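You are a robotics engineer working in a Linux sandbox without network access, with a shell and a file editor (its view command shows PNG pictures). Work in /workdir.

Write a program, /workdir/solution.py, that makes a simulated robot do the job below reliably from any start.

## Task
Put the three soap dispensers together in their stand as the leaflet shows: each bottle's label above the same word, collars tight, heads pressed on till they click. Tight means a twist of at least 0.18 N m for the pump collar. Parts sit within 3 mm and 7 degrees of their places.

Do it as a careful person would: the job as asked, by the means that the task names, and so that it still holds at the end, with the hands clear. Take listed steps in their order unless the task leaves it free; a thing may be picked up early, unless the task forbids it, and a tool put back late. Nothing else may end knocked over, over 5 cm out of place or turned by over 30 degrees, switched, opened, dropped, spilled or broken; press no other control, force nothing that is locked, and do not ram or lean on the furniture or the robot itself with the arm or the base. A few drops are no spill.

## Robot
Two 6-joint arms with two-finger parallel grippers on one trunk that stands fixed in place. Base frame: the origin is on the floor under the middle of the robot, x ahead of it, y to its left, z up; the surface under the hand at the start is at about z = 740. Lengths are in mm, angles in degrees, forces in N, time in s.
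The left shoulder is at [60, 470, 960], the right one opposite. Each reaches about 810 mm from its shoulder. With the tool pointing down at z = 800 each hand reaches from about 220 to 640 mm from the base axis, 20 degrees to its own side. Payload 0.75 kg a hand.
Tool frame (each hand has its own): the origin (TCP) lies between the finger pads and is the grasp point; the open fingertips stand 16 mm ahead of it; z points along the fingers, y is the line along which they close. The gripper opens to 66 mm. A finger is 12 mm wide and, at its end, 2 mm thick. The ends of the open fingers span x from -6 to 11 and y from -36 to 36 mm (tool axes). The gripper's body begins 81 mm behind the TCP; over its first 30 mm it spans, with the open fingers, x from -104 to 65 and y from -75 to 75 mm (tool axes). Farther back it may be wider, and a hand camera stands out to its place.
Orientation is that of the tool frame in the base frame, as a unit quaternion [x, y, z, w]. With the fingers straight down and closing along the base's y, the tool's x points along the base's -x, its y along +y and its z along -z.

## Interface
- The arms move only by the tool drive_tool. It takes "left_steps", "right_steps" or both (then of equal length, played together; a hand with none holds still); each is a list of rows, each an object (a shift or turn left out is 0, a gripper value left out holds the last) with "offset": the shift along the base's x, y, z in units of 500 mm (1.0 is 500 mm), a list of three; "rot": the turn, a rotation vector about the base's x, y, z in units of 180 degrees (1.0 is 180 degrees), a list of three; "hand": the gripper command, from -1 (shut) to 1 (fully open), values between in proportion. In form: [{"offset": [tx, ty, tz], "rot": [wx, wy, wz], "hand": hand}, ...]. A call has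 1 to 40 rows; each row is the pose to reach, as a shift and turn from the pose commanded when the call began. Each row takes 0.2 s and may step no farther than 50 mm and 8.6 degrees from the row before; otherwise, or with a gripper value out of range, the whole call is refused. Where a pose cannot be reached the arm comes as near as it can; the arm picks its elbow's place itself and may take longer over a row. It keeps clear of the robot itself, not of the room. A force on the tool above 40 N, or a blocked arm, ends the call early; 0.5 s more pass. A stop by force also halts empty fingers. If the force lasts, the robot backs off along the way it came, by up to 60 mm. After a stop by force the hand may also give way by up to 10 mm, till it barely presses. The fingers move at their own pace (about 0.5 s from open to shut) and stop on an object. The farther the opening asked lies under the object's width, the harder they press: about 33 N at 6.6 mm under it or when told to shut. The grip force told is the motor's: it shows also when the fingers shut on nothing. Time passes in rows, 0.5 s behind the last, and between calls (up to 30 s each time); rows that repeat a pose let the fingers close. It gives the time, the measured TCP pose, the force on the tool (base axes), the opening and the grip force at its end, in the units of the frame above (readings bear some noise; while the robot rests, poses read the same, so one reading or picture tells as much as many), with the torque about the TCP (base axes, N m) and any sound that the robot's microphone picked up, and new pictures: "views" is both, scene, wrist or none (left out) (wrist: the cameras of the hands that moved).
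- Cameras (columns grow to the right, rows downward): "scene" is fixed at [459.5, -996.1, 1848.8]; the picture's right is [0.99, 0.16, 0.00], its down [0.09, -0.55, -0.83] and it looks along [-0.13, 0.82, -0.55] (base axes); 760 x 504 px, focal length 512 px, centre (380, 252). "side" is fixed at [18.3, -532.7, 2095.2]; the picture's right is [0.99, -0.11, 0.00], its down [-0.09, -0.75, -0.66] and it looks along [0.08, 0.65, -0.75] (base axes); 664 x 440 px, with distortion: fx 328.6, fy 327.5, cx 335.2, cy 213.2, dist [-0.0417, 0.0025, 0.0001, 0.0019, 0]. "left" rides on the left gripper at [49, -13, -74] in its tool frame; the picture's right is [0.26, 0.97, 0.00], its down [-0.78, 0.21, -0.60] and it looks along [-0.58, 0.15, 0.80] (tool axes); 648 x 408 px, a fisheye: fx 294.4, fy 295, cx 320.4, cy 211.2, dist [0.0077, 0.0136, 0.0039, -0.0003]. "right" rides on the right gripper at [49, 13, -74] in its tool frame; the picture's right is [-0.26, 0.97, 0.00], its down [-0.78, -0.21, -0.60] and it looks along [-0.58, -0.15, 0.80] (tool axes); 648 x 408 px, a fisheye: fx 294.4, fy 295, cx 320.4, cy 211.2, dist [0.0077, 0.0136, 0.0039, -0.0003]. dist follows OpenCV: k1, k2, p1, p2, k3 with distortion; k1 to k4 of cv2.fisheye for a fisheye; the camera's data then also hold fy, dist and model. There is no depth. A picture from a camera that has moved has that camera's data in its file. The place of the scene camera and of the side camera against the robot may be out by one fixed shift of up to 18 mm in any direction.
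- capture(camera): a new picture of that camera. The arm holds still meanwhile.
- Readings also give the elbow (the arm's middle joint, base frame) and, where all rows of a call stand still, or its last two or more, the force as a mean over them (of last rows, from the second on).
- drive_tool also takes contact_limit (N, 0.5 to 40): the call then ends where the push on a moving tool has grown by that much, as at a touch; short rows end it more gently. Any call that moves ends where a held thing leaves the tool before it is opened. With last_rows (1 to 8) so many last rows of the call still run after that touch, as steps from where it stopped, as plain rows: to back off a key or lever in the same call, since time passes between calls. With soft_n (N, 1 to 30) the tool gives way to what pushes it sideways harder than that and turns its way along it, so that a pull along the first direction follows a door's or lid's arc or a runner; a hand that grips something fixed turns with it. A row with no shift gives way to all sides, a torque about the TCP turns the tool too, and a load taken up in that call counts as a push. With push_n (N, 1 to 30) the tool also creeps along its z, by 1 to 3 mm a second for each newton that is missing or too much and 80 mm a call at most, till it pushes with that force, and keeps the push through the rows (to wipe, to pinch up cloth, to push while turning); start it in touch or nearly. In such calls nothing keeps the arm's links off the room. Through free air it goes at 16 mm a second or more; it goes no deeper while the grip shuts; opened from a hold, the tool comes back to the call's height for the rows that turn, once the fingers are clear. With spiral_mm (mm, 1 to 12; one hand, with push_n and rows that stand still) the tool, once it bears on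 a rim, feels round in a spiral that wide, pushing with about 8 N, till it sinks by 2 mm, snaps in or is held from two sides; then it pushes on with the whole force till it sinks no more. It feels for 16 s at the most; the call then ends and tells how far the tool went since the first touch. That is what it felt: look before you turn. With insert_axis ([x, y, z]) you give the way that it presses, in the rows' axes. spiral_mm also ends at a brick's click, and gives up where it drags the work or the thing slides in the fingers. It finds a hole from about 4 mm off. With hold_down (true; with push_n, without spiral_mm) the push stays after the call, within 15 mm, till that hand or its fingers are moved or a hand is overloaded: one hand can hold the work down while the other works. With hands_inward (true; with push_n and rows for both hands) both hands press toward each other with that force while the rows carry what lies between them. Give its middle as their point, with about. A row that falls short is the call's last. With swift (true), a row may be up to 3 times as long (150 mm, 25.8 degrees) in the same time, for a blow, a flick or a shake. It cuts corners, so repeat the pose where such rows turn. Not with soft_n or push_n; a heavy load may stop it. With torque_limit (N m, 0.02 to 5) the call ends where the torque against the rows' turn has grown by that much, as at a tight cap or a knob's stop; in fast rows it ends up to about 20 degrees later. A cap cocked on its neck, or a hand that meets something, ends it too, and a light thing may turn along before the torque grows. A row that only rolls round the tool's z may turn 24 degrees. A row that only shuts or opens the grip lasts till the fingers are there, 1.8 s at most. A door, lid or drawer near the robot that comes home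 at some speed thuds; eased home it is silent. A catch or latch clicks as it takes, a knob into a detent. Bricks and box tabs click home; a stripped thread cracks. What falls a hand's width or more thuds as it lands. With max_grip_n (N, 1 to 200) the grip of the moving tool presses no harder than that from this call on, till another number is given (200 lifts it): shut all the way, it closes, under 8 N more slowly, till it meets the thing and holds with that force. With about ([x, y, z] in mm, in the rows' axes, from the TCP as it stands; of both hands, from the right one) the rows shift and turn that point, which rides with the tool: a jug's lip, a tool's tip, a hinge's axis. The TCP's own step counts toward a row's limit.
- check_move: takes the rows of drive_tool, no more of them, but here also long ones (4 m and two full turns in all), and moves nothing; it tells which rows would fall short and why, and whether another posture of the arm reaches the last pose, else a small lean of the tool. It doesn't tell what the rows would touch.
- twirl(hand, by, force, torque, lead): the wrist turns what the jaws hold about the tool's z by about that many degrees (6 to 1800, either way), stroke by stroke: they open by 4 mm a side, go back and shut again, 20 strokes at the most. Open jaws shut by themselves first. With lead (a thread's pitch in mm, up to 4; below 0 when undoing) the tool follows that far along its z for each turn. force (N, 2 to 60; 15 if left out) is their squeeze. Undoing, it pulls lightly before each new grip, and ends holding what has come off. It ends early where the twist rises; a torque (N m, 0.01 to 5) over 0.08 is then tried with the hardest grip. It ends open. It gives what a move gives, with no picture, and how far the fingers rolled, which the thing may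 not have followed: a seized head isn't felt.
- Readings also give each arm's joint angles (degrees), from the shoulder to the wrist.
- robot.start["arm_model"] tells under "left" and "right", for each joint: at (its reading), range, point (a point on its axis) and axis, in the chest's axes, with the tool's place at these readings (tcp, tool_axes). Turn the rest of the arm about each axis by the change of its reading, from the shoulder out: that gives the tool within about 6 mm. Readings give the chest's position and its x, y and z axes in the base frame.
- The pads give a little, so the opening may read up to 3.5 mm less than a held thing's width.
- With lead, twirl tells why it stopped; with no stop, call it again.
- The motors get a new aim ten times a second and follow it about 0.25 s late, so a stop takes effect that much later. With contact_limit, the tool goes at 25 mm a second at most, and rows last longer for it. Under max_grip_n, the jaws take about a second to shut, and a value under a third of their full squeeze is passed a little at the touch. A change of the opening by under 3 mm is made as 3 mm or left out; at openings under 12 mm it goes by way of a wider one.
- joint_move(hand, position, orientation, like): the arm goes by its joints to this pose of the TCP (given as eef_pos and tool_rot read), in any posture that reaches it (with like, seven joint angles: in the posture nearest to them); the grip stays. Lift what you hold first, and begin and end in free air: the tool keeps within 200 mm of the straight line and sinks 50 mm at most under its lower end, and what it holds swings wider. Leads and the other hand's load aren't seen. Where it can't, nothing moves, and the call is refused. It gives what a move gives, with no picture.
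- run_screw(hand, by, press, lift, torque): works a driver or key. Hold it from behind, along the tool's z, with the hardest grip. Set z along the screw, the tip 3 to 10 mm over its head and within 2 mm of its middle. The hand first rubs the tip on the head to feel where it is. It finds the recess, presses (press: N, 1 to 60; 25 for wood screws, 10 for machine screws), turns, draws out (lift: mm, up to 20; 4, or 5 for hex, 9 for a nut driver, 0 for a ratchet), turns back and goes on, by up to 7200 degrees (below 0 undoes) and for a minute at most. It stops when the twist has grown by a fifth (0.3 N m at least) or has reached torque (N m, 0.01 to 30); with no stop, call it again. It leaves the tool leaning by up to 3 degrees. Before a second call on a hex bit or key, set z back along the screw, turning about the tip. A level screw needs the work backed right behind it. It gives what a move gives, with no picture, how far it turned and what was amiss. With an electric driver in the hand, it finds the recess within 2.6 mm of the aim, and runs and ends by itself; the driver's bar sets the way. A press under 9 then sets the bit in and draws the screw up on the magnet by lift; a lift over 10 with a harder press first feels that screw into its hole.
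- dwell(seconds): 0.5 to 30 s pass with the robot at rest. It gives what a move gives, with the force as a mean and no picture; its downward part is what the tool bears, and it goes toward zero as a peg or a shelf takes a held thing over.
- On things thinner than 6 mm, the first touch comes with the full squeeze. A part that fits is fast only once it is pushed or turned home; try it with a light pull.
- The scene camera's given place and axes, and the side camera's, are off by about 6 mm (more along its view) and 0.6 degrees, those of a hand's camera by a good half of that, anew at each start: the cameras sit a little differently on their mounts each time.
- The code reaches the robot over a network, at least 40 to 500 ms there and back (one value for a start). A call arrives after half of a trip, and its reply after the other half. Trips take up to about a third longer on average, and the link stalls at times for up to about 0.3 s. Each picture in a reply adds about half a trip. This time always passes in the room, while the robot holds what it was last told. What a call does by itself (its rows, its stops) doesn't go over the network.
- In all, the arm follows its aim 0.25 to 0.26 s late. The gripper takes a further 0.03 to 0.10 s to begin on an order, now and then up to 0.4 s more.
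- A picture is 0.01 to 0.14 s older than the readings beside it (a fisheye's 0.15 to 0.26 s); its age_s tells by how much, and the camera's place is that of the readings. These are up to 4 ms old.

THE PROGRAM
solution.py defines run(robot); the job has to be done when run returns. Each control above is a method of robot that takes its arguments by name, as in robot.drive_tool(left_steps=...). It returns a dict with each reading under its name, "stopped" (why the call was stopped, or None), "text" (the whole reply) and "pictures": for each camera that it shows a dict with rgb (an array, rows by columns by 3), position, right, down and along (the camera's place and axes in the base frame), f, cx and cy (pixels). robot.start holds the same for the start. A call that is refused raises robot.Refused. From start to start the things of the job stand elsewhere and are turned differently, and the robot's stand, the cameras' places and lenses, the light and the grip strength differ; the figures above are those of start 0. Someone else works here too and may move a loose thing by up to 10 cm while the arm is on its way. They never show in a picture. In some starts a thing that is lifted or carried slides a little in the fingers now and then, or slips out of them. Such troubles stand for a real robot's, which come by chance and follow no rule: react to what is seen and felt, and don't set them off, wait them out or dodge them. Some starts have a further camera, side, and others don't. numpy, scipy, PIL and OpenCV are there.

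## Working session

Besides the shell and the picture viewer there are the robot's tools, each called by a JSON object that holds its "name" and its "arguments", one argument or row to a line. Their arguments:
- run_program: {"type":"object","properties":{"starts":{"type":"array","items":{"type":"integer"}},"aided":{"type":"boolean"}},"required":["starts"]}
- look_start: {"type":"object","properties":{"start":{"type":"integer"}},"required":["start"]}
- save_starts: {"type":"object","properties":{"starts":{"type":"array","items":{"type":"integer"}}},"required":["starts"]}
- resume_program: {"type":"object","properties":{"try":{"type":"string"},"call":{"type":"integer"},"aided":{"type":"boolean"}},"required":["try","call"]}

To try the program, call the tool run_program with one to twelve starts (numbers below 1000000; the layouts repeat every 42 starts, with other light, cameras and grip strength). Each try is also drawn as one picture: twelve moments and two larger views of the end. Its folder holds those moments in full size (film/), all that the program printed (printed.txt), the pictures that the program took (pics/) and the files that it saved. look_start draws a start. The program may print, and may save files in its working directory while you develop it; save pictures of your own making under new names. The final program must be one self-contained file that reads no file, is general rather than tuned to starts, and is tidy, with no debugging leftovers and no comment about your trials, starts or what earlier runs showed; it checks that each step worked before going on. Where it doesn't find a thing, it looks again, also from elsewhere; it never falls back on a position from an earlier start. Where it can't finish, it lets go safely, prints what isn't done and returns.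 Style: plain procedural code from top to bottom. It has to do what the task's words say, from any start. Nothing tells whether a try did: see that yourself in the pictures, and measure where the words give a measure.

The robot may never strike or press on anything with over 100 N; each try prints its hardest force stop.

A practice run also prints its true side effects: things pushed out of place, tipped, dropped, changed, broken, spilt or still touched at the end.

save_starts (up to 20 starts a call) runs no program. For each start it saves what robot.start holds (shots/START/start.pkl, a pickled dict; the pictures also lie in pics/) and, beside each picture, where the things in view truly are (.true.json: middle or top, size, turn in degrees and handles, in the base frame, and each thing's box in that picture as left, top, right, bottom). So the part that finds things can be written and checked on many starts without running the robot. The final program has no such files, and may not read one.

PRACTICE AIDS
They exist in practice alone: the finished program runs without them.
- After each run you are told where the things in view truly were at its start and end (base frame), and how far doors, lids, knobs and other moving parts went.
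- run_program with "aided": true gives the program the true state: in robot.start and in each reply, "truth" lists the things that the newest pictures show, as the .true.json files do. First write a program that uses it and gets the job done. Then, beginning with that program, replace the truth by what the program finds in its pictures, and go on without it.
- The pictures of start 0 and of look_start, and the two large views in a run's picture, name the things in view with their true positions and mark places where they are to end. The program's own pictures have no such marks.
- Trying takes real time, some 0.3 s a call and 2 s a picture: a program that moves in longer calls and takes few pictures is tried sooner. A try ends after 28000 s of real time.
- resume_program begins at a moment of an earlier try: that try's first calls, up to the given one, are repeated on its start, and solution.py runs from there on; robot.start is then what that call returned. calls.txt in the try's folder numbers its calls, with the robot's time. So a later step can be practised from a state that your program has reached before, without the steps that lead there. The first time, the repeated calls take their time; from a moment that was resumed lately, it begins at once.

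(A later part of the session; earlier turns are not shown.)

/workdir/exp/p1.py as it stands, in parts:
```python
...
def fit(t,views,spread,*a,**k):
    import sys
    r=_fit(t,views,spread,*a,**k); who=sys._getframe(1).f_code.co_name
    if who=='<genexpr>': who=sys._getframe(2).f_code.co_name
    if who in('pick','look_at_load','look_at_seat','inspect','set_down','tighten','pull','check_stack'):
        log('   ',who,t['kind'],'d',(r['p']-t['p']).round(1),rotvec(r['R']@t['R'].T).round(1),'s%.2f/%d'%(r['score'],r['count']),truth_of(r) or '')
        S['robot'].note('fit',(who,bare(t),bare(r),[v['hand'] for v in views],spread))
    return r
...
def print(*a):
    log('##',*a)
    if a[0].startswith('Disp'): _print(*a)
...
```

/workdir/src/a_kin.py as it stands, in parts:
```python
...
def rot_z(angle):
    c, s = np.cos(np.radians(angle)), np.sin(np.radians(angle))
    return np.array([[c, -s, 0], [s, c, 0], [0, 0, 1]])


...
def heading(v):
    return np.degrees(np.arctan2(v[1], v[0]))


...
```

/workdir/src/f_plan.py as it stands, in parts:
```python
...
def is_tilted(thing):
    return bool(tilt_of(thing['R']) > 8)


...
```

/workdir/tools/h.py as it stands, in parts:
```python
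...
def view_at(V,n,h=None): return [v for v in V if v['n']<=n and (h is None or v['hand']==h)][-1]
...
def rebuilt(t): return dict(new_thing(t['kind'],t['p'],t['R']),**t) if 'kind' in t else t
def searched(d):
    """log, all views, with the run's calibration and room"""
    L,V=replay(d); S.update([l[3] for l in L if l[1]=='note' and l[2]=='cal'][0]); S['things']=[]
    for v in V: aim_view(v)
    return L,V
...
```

```bash
cd /workdir; cat src/g_find.py src/h_search.py
```

```text
# ---------------------------------------------------------------- finding things by their colours

# Logarithms of red over green, of blue over green and of brightness, all against the board's wood.
PALETTE = {'wood': (0, 0, -.1), 'table': (-.29, .35, 0), 'grey': (-.11, .2, -.2), 'black': (-.08, .17, -1.2),
           'brown': (.17, -.06, -.85), 'red': (.62, .07, -.9), 'blue': (-.5, .66, -.55), 'green': (-.58, -.3, -.3),
           'orange': (.43, -.6, -.4)}
COLOURS = ('blue', 'green', 'orange')
SMALL = ('seal', 'pump', 'collar', 'spring', 'head')
CELL = 2.5
AREA = np.stack(np.meshgrid(np.arange(170, 760, CELL), np.arange(-680, 860, CELL), [0.], indexing='ij'), -1)[:, :, 0]


def learn_wood(views):
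    """The wood's colour in each hand's camera."""
    middle = box_points((340, 460), (-200, 450), (752, 752), step=8)
    for hand in HANDS:
        seen = [(view, project(view, middle)) for view in views if view['hand'] == hand]
        S['wood'][hand] = np.median(np.vstack([sample(view['rgb'], pixels[None])[0][is_clear(view, pixels)]
                                               for view, pixels in seen]), 0)


def colour_map(view):
    """For each pixel, the nearest colour's place in the palette."""
    if 'colours' not in view:
        soft = cv2.GaussianBlur(view['rgb'].astype(np.float32), (0, 0), .8)
        logs = np.log((soft + 8) / (S['wood'][view['hand']] + 8)) @ [[1, 0, 0], [-1, -1, .2], [0, 1, 0]]
        palette = np.array(list(PALETTE.values())) * [1, 1, .2]
        view['colours'] = (logs @ palette.T - (palette ** 2).sum(1) / 2).argmax(2).astype(np.uint8)
    return view['colours']


def coloured(places, names):
    return np.isin(places, [list(PALETTE).index(name) for name in names])


def paint(image, thing, view, corner=(0, 0)):
    for piece in thing['pieces']:
        pixels = (project(view, on_thing(thing, piece)) - corner) * 4
        cv2.fillConvexPoly(image, cv2.convexHull(pixels.round().astype(np.int32)), 1, shift=2)
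    return image


def open_map(view, known):
    """The colours where neither the fingers nor known things are in the way, and -1 elsewhere."""
    hidden = np.zeros(view['rgb'].shape[:2], np.uint8)
    for thing in known:
        if (on_thing(thing, thing['skin']) - view['eye']).dot(view['axes'][:, 2]).min() > -20:
            paint(hidden, thing, view)
    return np.where(clear_map(view) > cv2.dilate(hidden, np.ones((5, 5))), colour_map(view).astype(np.int8), -1)


def votes(views, points, known=()):
    """For each colour, the share of the pictures that show it at these points; near ones count most."""
    flat = points.reshape(-1, 3).astype(np.float32)
    tally = np.zeros((len(PALETTE) + 1, len(flat)), np.float32)
    for view in views:
        weight = (62500 / np.maximum(((flat - view['eye'].astype(np.float32)) ** 2).sum(1), 62500)) ** 1.5
        near = np.flatnonzero(weight > .08)
        tally[pixel_values(open_map(view, known), project(view, flat[near])), near] += weight[near]
    return dict(zip(PALETTE, (tally[:-1] / (tally[:-1].sum(0) + .15)).reshape(-1, *points.shape[:-1])))


def find_box(merit, half, yaws, level):
    """Place and axes of the rectangle that has the most merit inside it and the least around it."""
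    size, best = max(merit.shape) + 100, (-np.inf,)
    for yaw in yaws:
        to_map = cv2.getRotationMatrix2D((size / 2, size / 2), yaw, 1)
        to_map[:, 2] += (np.array(merit.shape[::-1]) - size) / 2
        turned = cv2.warpAffine(merit.astype(np.float32), to_map, (size, size), flags=cv2.WARP_INVERSE_MAP + 1)
        inner, outer = (cv2.boxFilter(turned, -1, [int(h / CELL + rim) * 2 + 1 for h in half[::-1]], normalize=False)
                        for rim in (0, 4))
        _, most, _, place = cv2.minMaxLoc(2 * inner - outer)
        if most > best[0]:
            best = most, AREA[0, 0] + [*(to_map @ [*place, 1])[::-1] * CELL, level], rot_z(yaw)
    return best[1:]


def best_views(views, point, known=(), count=5):
    """The nearest pictures that show a point."""
    def remoteness(view):
        sight = np.linspace(point, view['eye'], 40)[2:]
        hidden = not is_clear(view, project(view, point)) or from_things(sight, known) < 0
        return norm(view['eye'] - point) + 1000 * hidden
    ranked = sorted((remoteness(view), k) for k, view in enumerate(views))
    return [views[k] for far, k in ranked[:count] if far < 700]


def find_board(views):
    """The board, and the part of the area that the table takes up."""
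    seen = votes(views, AREA + 748 * UP)
    p, R = find_box(seen['wood'] - .5, SHAPES['board']['blocks'][0][1][:2], np.arange(-8, 8.1, .5), 752)
    S['board'] = fit(new_thing('board', p, R), views, [3, 3, 3, 0, 0, .3])
    table = ndimage.binary_opening(seen['table'] > .6, iterations=2) & (inside_board(AREA) > -350)
    corners = cv2.convexHull(np.argwhere(table | (inside_board(AREA) > -20))[:, ::-1].astype(np.int32))
    S['table'] = ndimage.binary_erosion(cv2.fillConvexPoly(np.zeros(table.shape), corners, 1), iterations=2)


def find_leaflets(views, matches):
    """The leaning plane on which most of the features behind the board lie."""
    first, second, rays_a, rays_b = matches
    eyes, axes = np.array([view['eye'] for view in views]), np.array([view['axes'] for view in views])
    a, b = np.einsum('nij,nj->ni', axes[first], rays_a), np.einsum('nij,nj->ni', axes[second], rays_b)
    base, normal = eyes[second] - eyes[first], np.cross(a, b)
    points = eyes[first] + a * ((np.cross(base, b) * normal).sum(1) / (norm(normal) ** 2 + 1e-9))[:, None]
    points = points[(norm(normal) > .15) & (abs((unit(normal) * base).sum(1)) < 2) & (points[:, 2] > 770)]
    back = on_thing(S['board'], [175, 0, -BOARD_THICKNESS])
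    planes = [(back + [offset, 0, 0], rot_z(yaw) @ rot_y(-60) @ UP)
              for offset in range(10, 110, 2) for yaw in np.arange(-6, 6.1, .5)]
    S['leaflets'] = max(planes, key=lambda plane: np.exp(-((points - plane[0]) @ plane[1] / 3) ** 2).sum())
    S['table'] &= from_leaflets(AREA + back[2] * UP) > 3


def over_table(points):
    return pixel_values(S['table'], ((points - AREA[0, 0]) / CELL)[..., 1::-1])


def find_stand(views, known):
    """The stand, with its x axis toward the words, and the colour of each pocket's word."""
    level = S['board']['p'][2]
    seen = votes(views, AREA + (level + 18) * UP, known)
    merit = (seen['grey'] + seen['black'] - .3) * S['table']
    stand = new_thing('stand', *find_box(merit, (40, 135), range(-90, 90, 2), level))
    stand = fit(stand, best_views(views, middle_of(stand), known, 7), [4, 4, 1.5, 0, 0, 1.5], known)
    tags = np.array([box_points((32, 35), (k * PITCH - 15, k * PITCH + 15), (34, 34), step=3) for k in (-1, 0, 1)])
    sides = []
    for turned in (stand, dict(stand, R=stand['R'] @ rot_z(180))):
        seen = votes(views, on_thing(turned, tags), known)
        sides += [dict(turned, colours=order, words=np.mean([seen[name][k].mean() for k, name in enumerate(order)]))
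                  for order in itertools.permutations(COLOURS)]
    stand = max(sides, key=lambda side: side['words'])
    return [stand] if stand['score'] > .35 and stand['words'] > .15 else []


def find_rack(views, known):
    level = S['board']['p'][2]
    merit = (votes(views, AREA + (level + 4) * UP, known)['brown'] - .3) * (inside_board(AREA) > -25)
    rack = new_thing('rack', *find_box(merit, (45, 95), range(-90, 90, 2), level))
    rack = fit(rack, best_views(views, middle_of(rack), known, 7), [5, 4, 1, 0, 0, 2], known)
    return [rack] if rack['score'] > .25 else []


def find_racked_pumps(views, known):
    pumps = []
    for rack in of_kind('rack', known):
        for hole in on_thing(rack, [[0, -55, 86], [0, 0, 86], [0, 55, 86]]):
            if all(norm(pump['p'] - hole) > 20 for pump in of_kind('pump', known)):
                pumps.append(fit(new_thing('pump', hole, np.eye(3)), best_views(views, hole + 15 * UP),
                                 [2.5, 2.5, 1.5, 0, 0, 0], known))
    return [pump for pump in pumps if pump['score'] > .4][:3 - len(of_kind('pump', known))]


def at_rest(thing, spot, R):
    """A copy of a thing, turned so and resting on the ground with its middle over a spot."""
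    thing = dict(thing, R=R, p=spot - R @ thing['middle'])
    skin = on_thing(thing, thing['skin'])
    return dict(thing, p=thing['p'] + (ground_under(skin, -3) - skin[:, 2]).max() * UP)


def overlap(thing, windows):
    """How well a thing's silhouette matches the patches of its colour, from 0 to 1."""
    both, either = 0, 1
    for view, corner, shown, open_ in windows:
        drawn = (paint(np.zeros(shown.shape, np.uint8), thing, view, corner) > 0) & open_
        both, either = both + (drawn & shown).sum(), either + (drawn | shown).sum()
    return both / either


def windows_round(middle, radius, views, known, names):
    """In each picture, the filled patches of some colours about a place. Grey ones count only before the table."""
    windows = []
    for view in views:
        scale = 294 / norm(view['eye'] - middle)
        low, high = (np.maximum(project(view, middle) + side * scale * radius, 0).astype(int) for side in (-1, 1))
        places = open_map(view, known)[low[1]:high[1], low[0]:high[0]]
        if min(places.shape) > 4:
            open_ = places >= 0
            if 'grey' in names:
                rays = to_rays(view, np.indices(places.shape)[::-1].transpose(1, 2, 0) + low) @ view['axes'].T
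                drop = view['eye'][2] - S['board']['p'][2] + BOARD_THICKNESS
                open_ &= over_table(view['eye'] + rays * drop / np.maximum(-rays[..., 2:], .01))
            shown = (coloured(places, names) & open_).astype(np.uint8)
            for way, size in ((cv2.MORPH_CLOSE, 3 * scale), (cv2.MORPH_OPEN, 2 * scale)):
                shown = cv2.morphologyEx(shown, way, np.ones([int(size / 2) * 2 + 3] * 2))
                shown = ndimage.binary_fill_holes(shown).astype(np.uint8)
            windows.append((view, low, (shown > 0) & open_, open_))
    return windows


def match_silhouette(thing, spot, tilt, windows):
    """Resting poses near a spot, leaning by about so much, whose silhouettes match: one for either way round."""
    spins = {'bottle': range(0, 90, 18), 'head': range(0, 360, 24)}.get(thing['kind'], [0])
    lean, random = bool(tilt % 180), np.random.default_rng(0)
    guesses = [at_rest(thing, spot, rot_z(yaw) @ rot_y(tilt) @ rot_z(spin))
               for yaw in range(0, 360 if lean else 1, 20) for spin in spins[::1 + 2 * lean]]
    poses = []
    for _ in range(1 + lean):
        best = max((dict(guess, match=overlap(guess, windows)) for guess in guesses), key=lambda guess: guess['match'])
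        for size in np.geomspace(.3, .03, 110 if lean else 40):
            turn = rot(random.normal(0, 70 * size, 3) * [lean, lean, 1])
            guess = at_rest(thing, middle_of(best) + random.normal(0, size * thing['radius'] / 2, 3), turn @ best['R'])
            guess['match'] = overlap(guess, windows)
            best = max(best, guess, key=lambda pose: pose['match'])
        poses.append(dict(best, spread=[2.5, 2.5, 1.5 + lean, 5 * lean, 5 * lean, 4]))
        axis, middle = best['R'][:, 2], middle_of(best)
        guesses = [at_rest(thing, middle + shift * axis, rot(180 * about) @ best['R'])
                   for shift in np.linspace(-.3, .3, 5) * thing['radius'] for about in (UP, best['R'][:, 0])]
    return poses


def match_edges(thing, spot, tilt, views):
    """The same by outlines, for things whose colour doesn't mark them off. A leaning head rests on its spout."""
    head, lean = thing['kind'] == 'head', bool(tilt % 180)
    slant, turn = (9 if tilt % 90 else 5 * head * lean), 12 * (head or lean)
    poses = [fit(at_rest(thing, spot, rot_z(yaw) @ rot_y(tilt) @ rot_z(spin)), views[:2],
                 [5, 5, 1 + slant / 3, slant, slant, turn], rounds=3)
             for yaw in range(0, 360 if turn else 1, 30 if head else 45) for spin in ((76, -76) if head and lean else [0])]
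    return [dict(pose, match=pose['score'], spread=[2, 2, 1.5, slant / 2, slant / 2, turn / 2.4])
            for pose in sorted(poses, key=lambda pose: -pose['score'])[:2]]


def likeliest(groups):
    poses = sorted(itertools.chain(*groups), key=lambda pose: -pose['match'])
    return [pose for pose in poses[:5] if pose['match'] > max(.2, poses[0]['match'] - .15)]


def darkness(thing, views):
    """The share of black in a thing's silhouette."""
    places = [colour_map(view)[paint(np.zeros_like(clear_map(view)), thing, view) & clear_map(view) > 0] for view in views]
    return coloured(np.concatenate([[0], *places]), ['black']).mean()


def find_pose(kinds, spot, views, known, names, tilts):
    """Of some kinds of thing, leaning by one of the tilts, what best explains the pictures at a spot."""
    big = 'bottle' in kinds
    middle = spot + (ground_under(spot) + (40 if big else 9)) * UP
    views, best = best_views(views, middle, known), {'merit': 0, 'score': 0}
    windows = windows_round(middle, 85 if big else 60 if 'pump' in kinds else 32, views, known, names)
    dark = darkness(at_rest(new_thing('spring', spot, np.eye(3)), spot, np.eye(3)), views)
    for kind in kinds:
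        if not big and (dark < .1 if kind == 'head' else dark > .5):
            continue
        thing, guesses = new_thing(kind, spot, np.eye(3)), []
        leans = [tilt for tilt in tilts if kind != 'spring' or tilt <= 90]
        if kind not in ('collar', 'spring') or len(tilts) < 3:
            guesses += likeliest([match_silhouette(thing, spot, tilt, windows) for tilt in leans])
        if kind in ('collar', 'spring', 'head') and len(tilts) > 2:
            guesses += likeliest([match_edges(thing, spot, tilt, views) for tilt in leans])
        if kind in ('collar', 'spring', 'seal'):
            guesses.append(dict(at_rest(thing, spot, np.eye(3)), spread=[4, 4, 1.5, 0, 0, 0]))
        for guess in guesses:
            guess = fit(guess, views, guess['spread'], known)
            covered = overlap(guess, windows)
            guess['merit'] = guess['score'] + .2 * covered - .04 * (guess['spread'][3] > 0) - .1 * (big and tilt_of(guess['R']) > 110)
            if guess['count'] > 40 and covered > .06 and (big or (darkness(guess, views) > .3) == (kind == 'head')):
                best = max(best, guess, key=lambda pose: pose['merit'])
    return best


def peaks(merit, blur, least, count):
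    smooth = cv2.GaussianBlur(merit, (0, 0), blur / CELL)
    tops = (smooth == ndimage.maximum_filter(smooth, int(4 * blur / CELL) + 1)) & (smooth > least)
    order = np.argsort(-smooth[tops])[:count]
    return AREA[tops][order], smooth[tops][order]


def read_label(bottle, views):
    """Add what pictures show of the four faces, and turn the bottle's x axis to the likeliest label."""
    patch, frame = box_points((25, 25), (-13, 13), (42, 70), step=5), box_points((25, 25), (-13, 13), (14, 26), step=5)
    evidence = np.array(bottle.get('label', np.zeros(4)))
    for face in range(4):
        turned = dict(bottle, R=bottle['R'] @ rot_z(90 * face))
        for view in views:
            facing = unit(view['eye'] - on_thing(turned, [25, 0, 55])) @ turned['R'][:, 0]
            if facing > .15:
                inner, outer = (pixel_values(open_map(view, ()), project(view, on_thing(turned, points)))
                                for points in (patch, frame))
                white = coloured(inner, ('grey', 'table', 'wood')).mean() * coloured(outer, [bottle['colour']]).mean()
                evidence[face] += facing * (white ** 2 - coloured(inner, [bottle['colour']]).mean() ** 2)
    face = evidence.argmax()
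    bottle.update(R=bottle['R'] @ rot_z(90 * face), label=np.roll(evidence, -face))


def label_known(bottle):
    return bottle['label'][0] - bottle['label'][1:].max() > .15


def bottle_spots(views, known):
    """For each missing bottle, where its colour shows most."""
    level = S['board']['p'][2]
    wanted = [colour for colour in COLOURS if all(thing.get('colour') != colour for thing in known)]
    seen = [votes(views, AREA + (level + height) * UP, known) for height in (12, 35, 60) if wanted]
    in_front = from_leaflets(AREA + (level + 60) * UP) > 0
    return [(spot, colour) for colour in wanted
            for spot in peaks(np.mean([layer[colour] ** 3 for layer in seen], 0) * in_front, 15, .1, 1)[0]]


def small_spots(views, known):
    """Where small parts may lie, the plainest first, with their colours and kinds. Long streaks don't count."""
    inside, level, spots = inside_board(AREA), S['board']['p'][2], []
    high, low = (votes(views, AREA + (level + height) * UP, known) for height in (7, -5))
    high['grey'] += high['table'] * (inside > 8)
    high['red'] *= 1.5
    in_view = ndimage.binary_dilation(S['table'], iterations=5) & (S['table'] | (from_leaflets(AREA + (level - 12) * UP) < 6))
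    for names, kinds in ((('red',), ['seal']), (('black',), ['head', 'collar']), (('grey', 'black'), ['collar', 'spring', 'pump'])):
        merit = np.maximum(sum(high[name] for name in names) * (inside > -12), sum(low[name] for name in names) * (inside < 3))
        streaks = np.maximum(ndimage.median_filter(merit, (1, 41)), ndimage.median_filter(merit, (61, 1)))
        merit = (merit ** 2 - streaks ** 2) * in_view
        spots += [(height, spot, names + ('table',) * int('grey' in names and inside_board(spot) > 35), kinds)
                  for spot, height in zip(*peaks(merit, 5.5, .05, 5 * len(kinds)))]
    return sorted(spots, key=lambda spot: -spot[0])


# ---------------------------------------------------------------- looking round

# Places, yaws and tilts of the left and the right tool from which their cameras take in the whole table.
SURVEY = [((330, 230, 1000, -10, -5), (330, -160, 1000, 10, -5)), ((320, 430, 1000, 0, -5), (320, 0, 1000, 0, -5)),
          ((340, 620, 1000, 15, 0), (430, -50, 990, 85, 5)), ((520, 660, 990, -60, 0), (480, -150, 990, 5, 10)),
          ((500, 520, 990, 85, -5), (480, -250, 990, 80, 0)), ((500, 420, 990, 0, 0), (470, -350, 990, 20, 0)),
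          ((490, 300, 990, 80, 0), (330, -400, 1000, 0, -5)), ((480, 200, 990, -15, 10), (450, -280, 990, -75, 0)),
          ((430, 130, 990, -85, 0), (380, -330, 960, 30, 25)), ((330, 60, 1000, -10, 0), (400, -330, 960, -20, 20))]
# The nearest point, in tool axes, that the hand camera is aimed at, and the way to farther ones.
NEAR_SIGHT, FARTHER = np.array([-33., 0., 50.]), np.array([-.55, 0, .83])
# Scores of an outline that shows plainly, and of the faintest that is still believed.
PLAIN = {'bottle': .52, 'seal': .55, 'pump': .5, 'collar': .54, 'spring': .42, 'head': .56, 'stand': .5, 'rack': .3}
FAINT = {'bottle': .4, 'seal': .44, 'pump': .36, 'collar': .42, 'spring': .35, 'head': .44, 'stand': .42, 'rack': .2}


def survey():
    """Pictures of the whole table, each time from somewhat different poses."""
    views, turn = [], (0, -20, 20)[S['surveys'] % 3]
    for pair in SURVEY:
        goals = {hand: joints_for(hand, np.array(place[:3]), tool_frame(place[3] + turn, place[4]), np.zeros(3))
                 for hand, place in zip(HANDS, pair)}
        if all(q is not None for q in goals.values()) and swing(goals, gap=66, views='wrist')['whole']:
            views += S['view'].values()
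            for hand in HANDS:
                trim_aim(hand, goals[hand])
    S['surveys'] += 1
    return views


def look_round(point, count, far=0, shunned=()):
    """Pictures of a point from ways that differ from each other and from the shunned ones."""
    options, views, shunned, things = [], [], list(shunned), standing_things()
    lowest = 25 if len(of_kind('bottle')) == 3 else 125
    for hand, more, tilt, yaw in itertools.product(HANDS, (0, 40, 100), (0, -20, 20, 40), range(-180, 180, 30)):
        R, aim = tool_frame(yaw, tilt), NEAR_SIGHT + (far + more) * FARTHER
        q = joints_for(hand, point, R, aim, 4)
        if q is not None:
            options.append((hand, q, more, R @ (S['mount'][hand][0] - aim)))

    def cost(option):
        hand, q, more, sight = option
        likeness = max([unit(sight) @ way for way in shunned] + [.4])
        return more / 100 + abs(q - S['q'][hand]).max() / 300 + 3 * likeness + .3 * is_parked(hand)
    for _ in range(count):
        for hand, q, _, sight in sorted(options, key=cost):
            above, beside = clearance(hand, q, 66, things)
            line = np.linspace(point + unit(sight) * (35 + far / 2), point + sight, 20)
            if above > lowest and beside > 15 and from_things(line, things) > 0:
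                travel(hand, q, gap=66, views='wrist')
                views.append(S['view'][hand])
                shunned.append(unit(sight))
                break
    return views


def forget(thing):
    S['things'][:] = [other for other in S['things'] if other is not thing]


def lose(thing, why):
    """Give up what is known of a thing's place, so that it is looked for next."""
    forget(thing)
    S['lost'].append(middle_of(thing))
    raise Trouble('the %s %s' % (thing['kind'], why))


def square_up(thing):
    """Tell a pose so that the planned grips fit it: upright if nearly so, else with a round thing's y axis level."""
    middle, axis = middle_of(thing), thing['R'][:, 2]
    if thing['kind'] == 'spring':
        axis = axis * np.sign(axis @ (unit(shoulder(nearer_hand(middle)) - middle) + 2 * UP))
    if axis[2] > .99:
        thing['R'] = rot_z(heading(thing['R'][:, 0]))
    elif thing['kind'] not in GRIP_YAWS:
        thing['R'] = rot_z(heading(axis)) @ rot_y(np.degrees(np.arccos(np.clip(axis[2], -1, 1))))
    thing['p'] = middle - thing['R'] @ thing['middle']
    return thing


def add_bottle(spot, colour, views):
    fixed = of_kind('stand') + of_kind('rack')
    bottle = find_pose(['bottle'], spot, views, fixed, [colour], [0])
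    if bottle['score'] < PLAIN['bottle']:
        bottle = find_pose(['bottle'], spot, views, fixed, [colour], [0, 20, 45, 90])
    if bottle['score'] > .2:
        bottle.update(colour=colour, checked=bottle['score'] > PLAIN['bottle'] and not is_tilted(bottle))
        read_label(square_up(bottle), views)
        S['things'].append(bottle)


def is_taken(spot):
    middle = spot * [1, 1, 0] + (ground_under(spot) + 8) * UP
    return from_things(middle[None], S['things']) < 4 or any(norm((middle_of(thing) - spot)[:2]) < 15 for thing in S['things'])


def missing(kinds):
    return [kind for kind in kinds if len(of_kind(kind)) < 3]


def credit(part, scores):
    """How far a part's score lies over one of these; less where the fingers have found nothing before."""
    if 'kind' not in part:
        return -1
    return part['score'] - scores[part['kind']] - .03 * min(3, sum(norm(middle_of(part) - place) < 20 for place in S['empty']))


def add_small_parts(views):
    """First those that plainly stand on the board, then others after a closer look, and faint ones last."""
    things, doubtful, faint = S['things'], [], []
    for height, spot, names, kinds in small_spots(views, things):
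        if missing(kinds) and not is_taken(spot):
            part = find_pose(missing(kinds[:2]), spot, views, things, names, [0, 180])
            if credit(part, PLAIN) > 0 and not is_tilted(part) and inside_board(part['p']) > 0:
                things.append(square_up(part))
            else:
                doubtful.append((height + part['merit'], spot, names, kinds))
    doubtful = sorted([spot for spot in doubtful if missing(spot[3])], key=lambda spot: -spot[0])
    for _, spot, names, kinds in doubtful:
        if missing(kinds) and not is_taken(spot) and len(faint) < 2 + S['surveys']:
            seen = views + look_round(spot + (ground_under(spot) + 8) * UP, 2)
            part = find_pose(missing(kinds), spot, seen, things, names, [0, 180])
            if credit(part, PLAIN) < .05:
                part = find_pose(missing(kinds), spot, seen, things, names, range(0, 181, 30))
            (things if credit(part, PLAIN) > -.02 else faint).append(square_up(part) if 'kind' in part else part)
    for part in sorted(faint, key=lambda part: -credit(part, FAINT)):
        if credit(part, FAINT) > .02 and missing([part['kind']]) and not is_taken(middle_of(part)):
            things.append(part)


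def search(views):
    """Add to the known things those that the pictures show."""
    things = S['things']
    for spot, colour in bottle_spots(views, things):
        add_bottle(spot, colour, views)
    for kind, finder in (('stand', find_stand), ('rack', find_rack)):
        things += [] if of_kind(kind) else finder(views, things)
    things += find_racked_pumps(views, things)
    for bottle in [bottle for bottle in of_kind('bottle') if not bottle['checked']]:
        closer = look_round(middle_of(bottle), 2, 60)
        forget(bottle)
        add_bottle(middle_of(bottle) * [1, 1, 0], bottle['colour'], views + closer)
    for bottle in of_kind('bottle'):
        bottle['checked'] = True
    if missing(SMALL):
        add_small_parts(views)


def all_known():
    return not missing(STEPS) and of_kind('stand') and of_kind('rack')


def look_again():
    """Round the place where something went missing, else over the whole table; afresh if nothing is where it was."""
    afresh = S['misses'] > 2
    if S['lost'] and not afresh:
        search(look_round(S['lost'].pop() * [1, 1, 0] + S['board']['p'][2] * UP, 3, 130))
        return
    for hand in HANDS:
        park(hand)
    views = survey()
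    if afresh:
        placed = [*itertools.chain(*S['stacks'])] + of_kind('stand') * any(S['stacks'])
        S.update(things=placed, lost=[], misses=0)
        find_board(views)
        find_leaflets(views, matched_rays(views))
    search(views)


def look_for_label(bottle):
    for _ in range(3):
        if not label_known(bottle):
            blank = [bottle['R'] @ rot_z(90 * face)[:, 0] for face in range(4) if bottle['label'][face] < -.1]
            read_label(bottle, look_round(on_thing(bottle, [0, 0, 55]), 1, 70, blank + [UP]))


def prepare(robot):
    """Calibrate the arms and cameras on a first survey, and find the board and the leaflets."""
    S.update(robot=robot, q={}, aim={}, trims={}, mount={}, view={}, wood={}, held=dict.fromkeys(HANDS), snaps=0, surveys=0,
             troubles=0, misses=0, things=[], stacks=[[], [], []], lost=[], doubt=[], empty=[], failed=[], rack_home=None)
    for name, size in (('offset', 6), ('shift', 3), ('lean', 3)):
        S[name] = {hand: np.zeros(size) for hand in HANDS}
    take(robot.start)
    for hand in HANDS:
        guess_aim(hand)
    views = list(S['view'].values()) + survey()
    matches = matched_rays(views)
    calibrate(views, matches)
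    learn_wood(views)
    find_board(views)
    find_leaflets(views, matches)
    return views
```

```bash
cd /workdir; grep -n "head" runs/022_start1208/dev.txt | head -30 | cut -c1-220; sed -n 60,200p tools/h.py; cat tools/load.py
```

```text
13:11 60s pose [ 302.5 -102.5] ['head'] 2 head [ 302.9 -103.1  752.5] yaw 86 tilt 0 merit 0.86 score 0.70
15:11 60s pose [ 405.  -202.5] ['head'] 2 head [ 403.3 -204.   751.3] yaw 103 tilt 0 merit 0.83 score 0.69
16:11 60s pose [620.  55.] ['head'] 2 head [612.9  52.5 752.2] yaw 72 tilt 0 merit 0.72 score 0.61
65:55 233s RELAY head [ 302.9 -103.1  752.5] yaw 86 tilt 0 ('T', [615, 68], 162.0, 0, [752.0, 773.0]) s0.70 right cost 15 grip -20/0 to [ 444. -379.  740.] lean 0 cpu 42
66:57 243s     pick head d [ 0.1  0.1 -0.2] [0.  0.  1.1] s0.65/207 ('T', [615, 68], 162.0, 0, [752.0, 773.0])
68:60 252s     look_at_load head d [ 0.4 -0.   0. ] [-0.1  0.3  0.3] s0.66/139 ('T', [615, 68], 162.0, 0, [752.0, 773.0])
70:63 259s     set_down head d [-0.2 -0.2  0. ] [ 0.   0.  -0.2] s0.62/208 ('T', [615, 68], 162.0, 0, [752.0, 773.0])
71:63 259s RELAY head [ 403.3 -204.   751.3] yaw 103 tilt 0 ('T', [615, 68], 162.0, 0, [752.0, 773.0]) s0.69 right cost 3 grip -20/0 to [ 444. -211.  752.] lean 0 cpu 42
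72:64 265s     pick head d [0.5 0.6 0.1] [0. 0. 0.] s0.66/205 ('T', [615, 68], 162.0, 0, [752.0, 773.0])
74:67 273s     look_at_load head d [ 0.2 -0.2  0.3] [-0.1  0.1 -0.4] s0.70/146 ('T', [615, 68], 162.0, 0, [752.0, 773.0])
76:70 280s     set_down head d [ 0.2 -0.   0. ] [0.  0.  0.3] s0.65/208 ('T', [615, 68], 162.0, 0, [752.0, 773.0])
364:399 1134s RELAY head [612.9  52.5 752.2] yaw 72 tilt 0 ('T', [615, 68], 162.0, 0, [752.0, 773.0]) s0.61 left cost 103 grip 50/-45 to [335. 166. 752.] lean 0 cpu 99
366:401 1155s     pick head d [-0.7  0.6 -0.3] [0.  0.  0.7] s0.65/185 ('T', [615, 68], 162.0, 0, [752.0, 773.0])
368:404 1166s     look_at_load head d [-1.8 -0.   1.7] [-0.4  1.4  0.2] s0.47/111 ('T', [341, 169], 88.0, 30, [786.0, 829.0])
369:404 1166s     look_at_load head d [-4.1 -1.4  3.4] [-4.1 12.5 -0.6] s0.56/86 ('T', [341, 169], 88.0, 30, [786.0, 829.0])
370:404 1166s     look_at_load head d [-6.4 -1.9  3.9] [-4.5 20.3  3.2] s0.60/76 ('T', [341, 169], 88.0, 30, [786.0, 829.0])
372:407 1173s     set_down head d [-5.8 -0.5  0.3] [ 0.  -0.   3.5] s0.54/168 ('T', [339, 168], 88.0, 0, [752.0, 773.0])
373:407 1173s FIT head [ 444.  -211.2  751.7] yaw 60 tilt 0 ('T', [339, 168], 88.0, 0, [752.0, 773.0]) s0.65 pocket 0 right cost 2 grip -0/0 cpu 101
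374:409 1184s     pick head d [-0.3 -0.  -0. ] [ 0.   0.  -0.3] s0.64/206 ('T', [339, 168], 88.0, 0, [752.0, 773.0])
376:412 1192s     look_at_load head d [-0.1 -0.3 -0. ] [-0.   0.6 -0.2] s0.65/157 ('T', [339, 168], 88.0, 0, [752.0, 773.0])
384:419 1204s     inspect head d [0.3 0.2 1.2] [-0.  -0.  -0.7] s0.67/209 ('T', [339, 168], 88.0, 0, [752.0, 773.0])
385:419 1204s     inspect head d [0.1 0.1 1.3] [-0.6  0.3 -0.7] s0.67/208 ('T', [339, 168], 88.0, 0, [752.0, 773.0])
386:419 1204s     inspect head d [0.3 0.2 1.4] [-0.2 -0.1 -0.7] s0.67/209 ('T', [339, 168], 88.0, 0, [752.0, 773.0])
387:419 1204s FIT head [ 443.7 -378.8  739.7] yaw 30 tilt 0 ('T', [339, 168], 88.0, 0, [752.0, 773.0]) s0.62 pocket 1 right cost 2 grip 20/0 cpu 103
388:420 1210s     pick head d [-0.1  0.2 -0.4] [-0.  -0.  -0.8] s0.64/192 ('T', [339, 168], 88.0, 0, [752.0, 773.0])
390:424 1221s     look_at_load head d [ 0.  -0.3  0.2] [-0.1  0.3 -1.2] s0.49/137 ('T', [339, 168], 88.0, 0, [752.0, 773.0])
391:424 1221s     look_at_load head d [-0.1 -0.4  0.6] [-0.3  0.  -1.4] s0.49/136 ('T', [339, 168], 88.0, 0, [752.0, 773.0])
392:424 1221s     look_at_load head d [-0.6  0.1  1.1] [-0.4  0.8  8.1] s0.63/134 ('T', [339, 168], 88.0, 0, [752.0, 773.0])
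400:433 1235s     inspect head d [ 0.2 -0.3  1.1] [0.  0.  1.6] s0.64/209 ('T', [339, 168], 88.0, 0, [752.0, 773.0])
401:433 1235s     inspect head d [-0.1 -0.4  1.2] [-0.2  0.8  1.5] s0.63/196 ('T', [339, 168], 88.0, 0, [752.0, 773.0])
def view_at(V,n,h=None): return [v for v in V if v['n']<=n and (h is None or v['hand']==h)][-1]
def survey_of(d):
    """calibrated survey views and the start's truth"""
    r=int(os.path.basename(d)[:3])
    if r==8: L,V=calibrated(d,12,12); n=12
    elif r==9: L,V=calibrated(d,10,12); n=10
    else:
        n=[l[0] for l in load(d) if l[1]=='note' and l[2]=='cal'][0]; L,V=replay(d,n); S.update([l[3] for l in L if l[1]=='note' and l[2]=='cal'][0])
        for v in V: aim_view(v)
    T=[]
    for t in truths([l for l in L if l[0]<=n]):
        if not any(u['name']==t['name'] and norm(np.subtract(u['centre'],t['centre']))<6 for u in T): T.append(t)
    return V,T
def all_runs():
    D={}
    for d in sorted(glob.glob('/workdir/runs/0*')):
        if 8<=int(os.path.basename(d)[:3])<=14: D.setdefault(int(d.split('start')[1])%42,[]).append(d)
    return D
def rebuilt(t): return dict(new_thing(t['kind'],t['p'],t['R']),**t) if 'kind' in t else t
def searched(d):
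    """log, all views, with the run's calibration and room"""
    L,V=replay(d); S.update([l[3] for l in L if l[1]=='note' and l[2]=='cal'][0]); S['things']=[]
    for v in V: aim_view(v)
    return L,V
def true_near(L,n,p,r=30):
    for l in L[::-1]:
        if l[1]!='note' and l[0]<=n:
            c=[t for t in l[3].get('truth') or [] if norm(np.subtract(t['centre'],p)[:2])<r and 'leaflet' not in t['name'] and 'board' not in t['name']]
            if c: return min(c,key=lambda t:norm(np.subtract(t['centre'],p)[:2]))
def scene_at(d,n):
    """state of a run at its last search up to call n"""
    reset(); L=load(d); sc=[l[3] for l in L if l[1]=='note' and l[2] in('scene','end') and l[0]<=n][-1]
    S.update(sc); S['things']=[rebuilt(t) for t in sc['things']]; S.update(failed=[],empty=[],troubles=0)
    st=of_kind('stand')[0]; S['stacks']=[sorted([t for t in S['things'] if t['kind'] in STEPS and norm((t['p']-on_thing(st,[0,k*PITCH,0]))[:2])<9],key=lambda t:STEPS.index(t['kind'])) for k in(-1,0,1)]
    return L
def why(t,tilts=None):
    others=standing_things([t]); c=on_thing(t,contact_on_thing(t))
    for h in HANDS:
        for tilt in tilts or TILTS+STEEP_TILTS*is_tilted(t):
            best=None
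            for yaw in GRIP_YAWS.get(t['kind'],SPINS):
                R=t['R']@tool_frame(yaw,tilt); r=raised(t,c,R); q=joints_for(h,c+r*UP,R,contact_on_tool(t),2); q2=joints_for(h,c+r*UP+45*approach(t,R),R,contact_on_tool(t),2)
                if q is None or q2 is None: continue
                a,b=clearance(h,q,wide_gap(t),others); a2,b2=clearance(h,q2,66,others); k=min(b,b2,8)-r
                if best is None or k>best[0]: best=k,'%s tilt %d yaw %d raised %.1f ground %.1f beside %.1f %.1f q3 %.0f q5 %.0f'%(h[0],tilt,yaw,r,a,b,b2,q[2],q[4])
            if best: print('   ',best[1])
import pickle,glob,json,numpy as np
from PIL import Image
def load(d):
    L=[];f=open(d+'/log.pkl','rb')
    while True:
        try: L.append(pickle.load(f))
        except (EOFError,pickle.UnpicklingError): break
    files={c:sorted(glob.glob(f'{d}/pics/*_{c}.png'),key=lambda s:int(s.split('/')[-1].split('_')[0])) for c in ('left','right','scene','side')}
    for l in L:
        if l[1]!='note':
            for c,p in l[3]['pictures'].items():
                if files[c]: p['file']=files[c].pop(0)
    return L
def rgb(p): return np.array(Image.open(p['file']).convert('RGB'))
```

```bash
cd /workdir; cat > /tmp/yaw.py <<'E'
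exec(open('/workdir/tools/h.py').read())
for d in sys.argv[1:]:
    L,V=searched(d); done=set()
    for l in L:
        if l[1]=='note' and l[2]=='fit' and l[3][1]['kind']=='head' and l[3][0] in('pick','set_down','inspect') and (l[0],l[3][0]) not in done:
            done.add((l[0],l[3][0])); who,t,r,hands,spread=l[3]; r=rebuilt(r)
            if is_tilted(r): continue
            v=[view_at(V,l[0],hands[0])]; t0=time.process_time()
            c=[fit(dict(r,R=r['R']@rot_z(y)),v,[1.5,1.5,.5,0,0,8],rounds=4) for y in range(0,360,24)]
            dy=[(heading(x['R'][:,0])-heading(r['R'][:,0])+180)%360-180 for x in c]
            near=max([x['score'] for x,y in zip(c,dy) if abs(y)<5]+[0]); k=max([k for k in range(len(c)) if abs(dy[k])>=5],key=lambda k:c[k]['score'])
            print(d[-4:],l[0],who,'s %.2f near %.2f other %.2f at %.0f'%(r['score'],near,c[k]['score'],dy[k]),'margin %.2f'%(r['score']-c[k]['score']),'%.1fs'%(time.process_time()-t0))
E
(python /tmp/yaw.py runs/022_start11* > /tmp/y1.txt &  python /tmp/yaw.py runs/022_start12* > /tmp/y2.txt; wait); cat /tmp/y1.txt /tmp/y2.txt | sort -k13 -n | head -24; cat /tmp/y1.txt /tmp/y2.txt | wc -l
```

```text
1208 407 set_down s 0.54 near 0.00 other 0.71 at 24 margin -0.17 1.5s
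1208 447 inspect s 0.48 near 0.00 other 0.63 at 20 margin -0.15 1.3s
1208 435 pick s 0.50 near 0.00 other 0.63 at 23 margin -0.14 2.3s
1189 55 pick s 0.10 near 0.00 other 0.20 at 135 margin -0.10 1.4s
1208 449 inspect s 0.49 near 0.00 other 0.56 at 22 margin -0.06 1.8s
1183 377 pick s 0.14 near 0.00 other 0.16 at 144 margin -0.03 1.9s
1216 395 pick s 0.04 near 0.04 other 0.07 at -69 margin -0.03 1.4s
1186 420 inspect s 0.55 near 0.61 other 0.57 at -135 margin -0.02 1.3s
1189 391 inspect s 0.54 near 0.64 other 0.56 at 15 margin -0.02 1.4s
1189 404 inspect s 0.55 near 0.64 other 0.56 at -156 margin -0.01 1.5s
1186 437 inspect s 0.54 near 0.61 other 0.54 at 86 margin 0.00 1.3s
1183 375 inspect s 0.51 near 0.55 other 0.47 at 92 margin 0.03 1.3s
1186 435 inspect s 0.51 near 0.51 other 0.47 at -18 margin 0.04 1.6s
1192 439 inspect s 0.56 near 0.56 other 0.52 at -19 margin 0.04 2.3s
1183 373 inspect s 0.47 near 0.47 other 0.42 at 18 margin 0.06 1.4s
1192 441 inspect s 0.61 near 0.68 other 0.55 at 26 margin 0.06 2.5s
1186 450 inspect s 0.53 near 0.53 other 0.46 at 90 margin 0.07 1.4s
1186 418 inspect s 0.52 near 0.52 other 0.44 at -100 margin 0.08 1.4s
1186 452 inspect s 0.57 near 0.60 other 0.48 at -22 margin 0.08 1.5s
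1216 415 inspect s 0.62 near 0.62 other 0.54 at -22 margin 0.08 2.3s
1184 440 inspect s 0.62 near 0.61 other 0.52 at -49 margin 0.09 2.0s
1184 60 pick s 0.55 near 0.55 other 0.46 at 16 margin 0.09 2.2s
1189 402 inspect s 0.51 near 0.51 other 0.42 at 140 margin 0.09 1.3s
1207 551 inspect s 0.61 near 0.61 other 0.52 at 172 margin 0.09 1.5s
118
```

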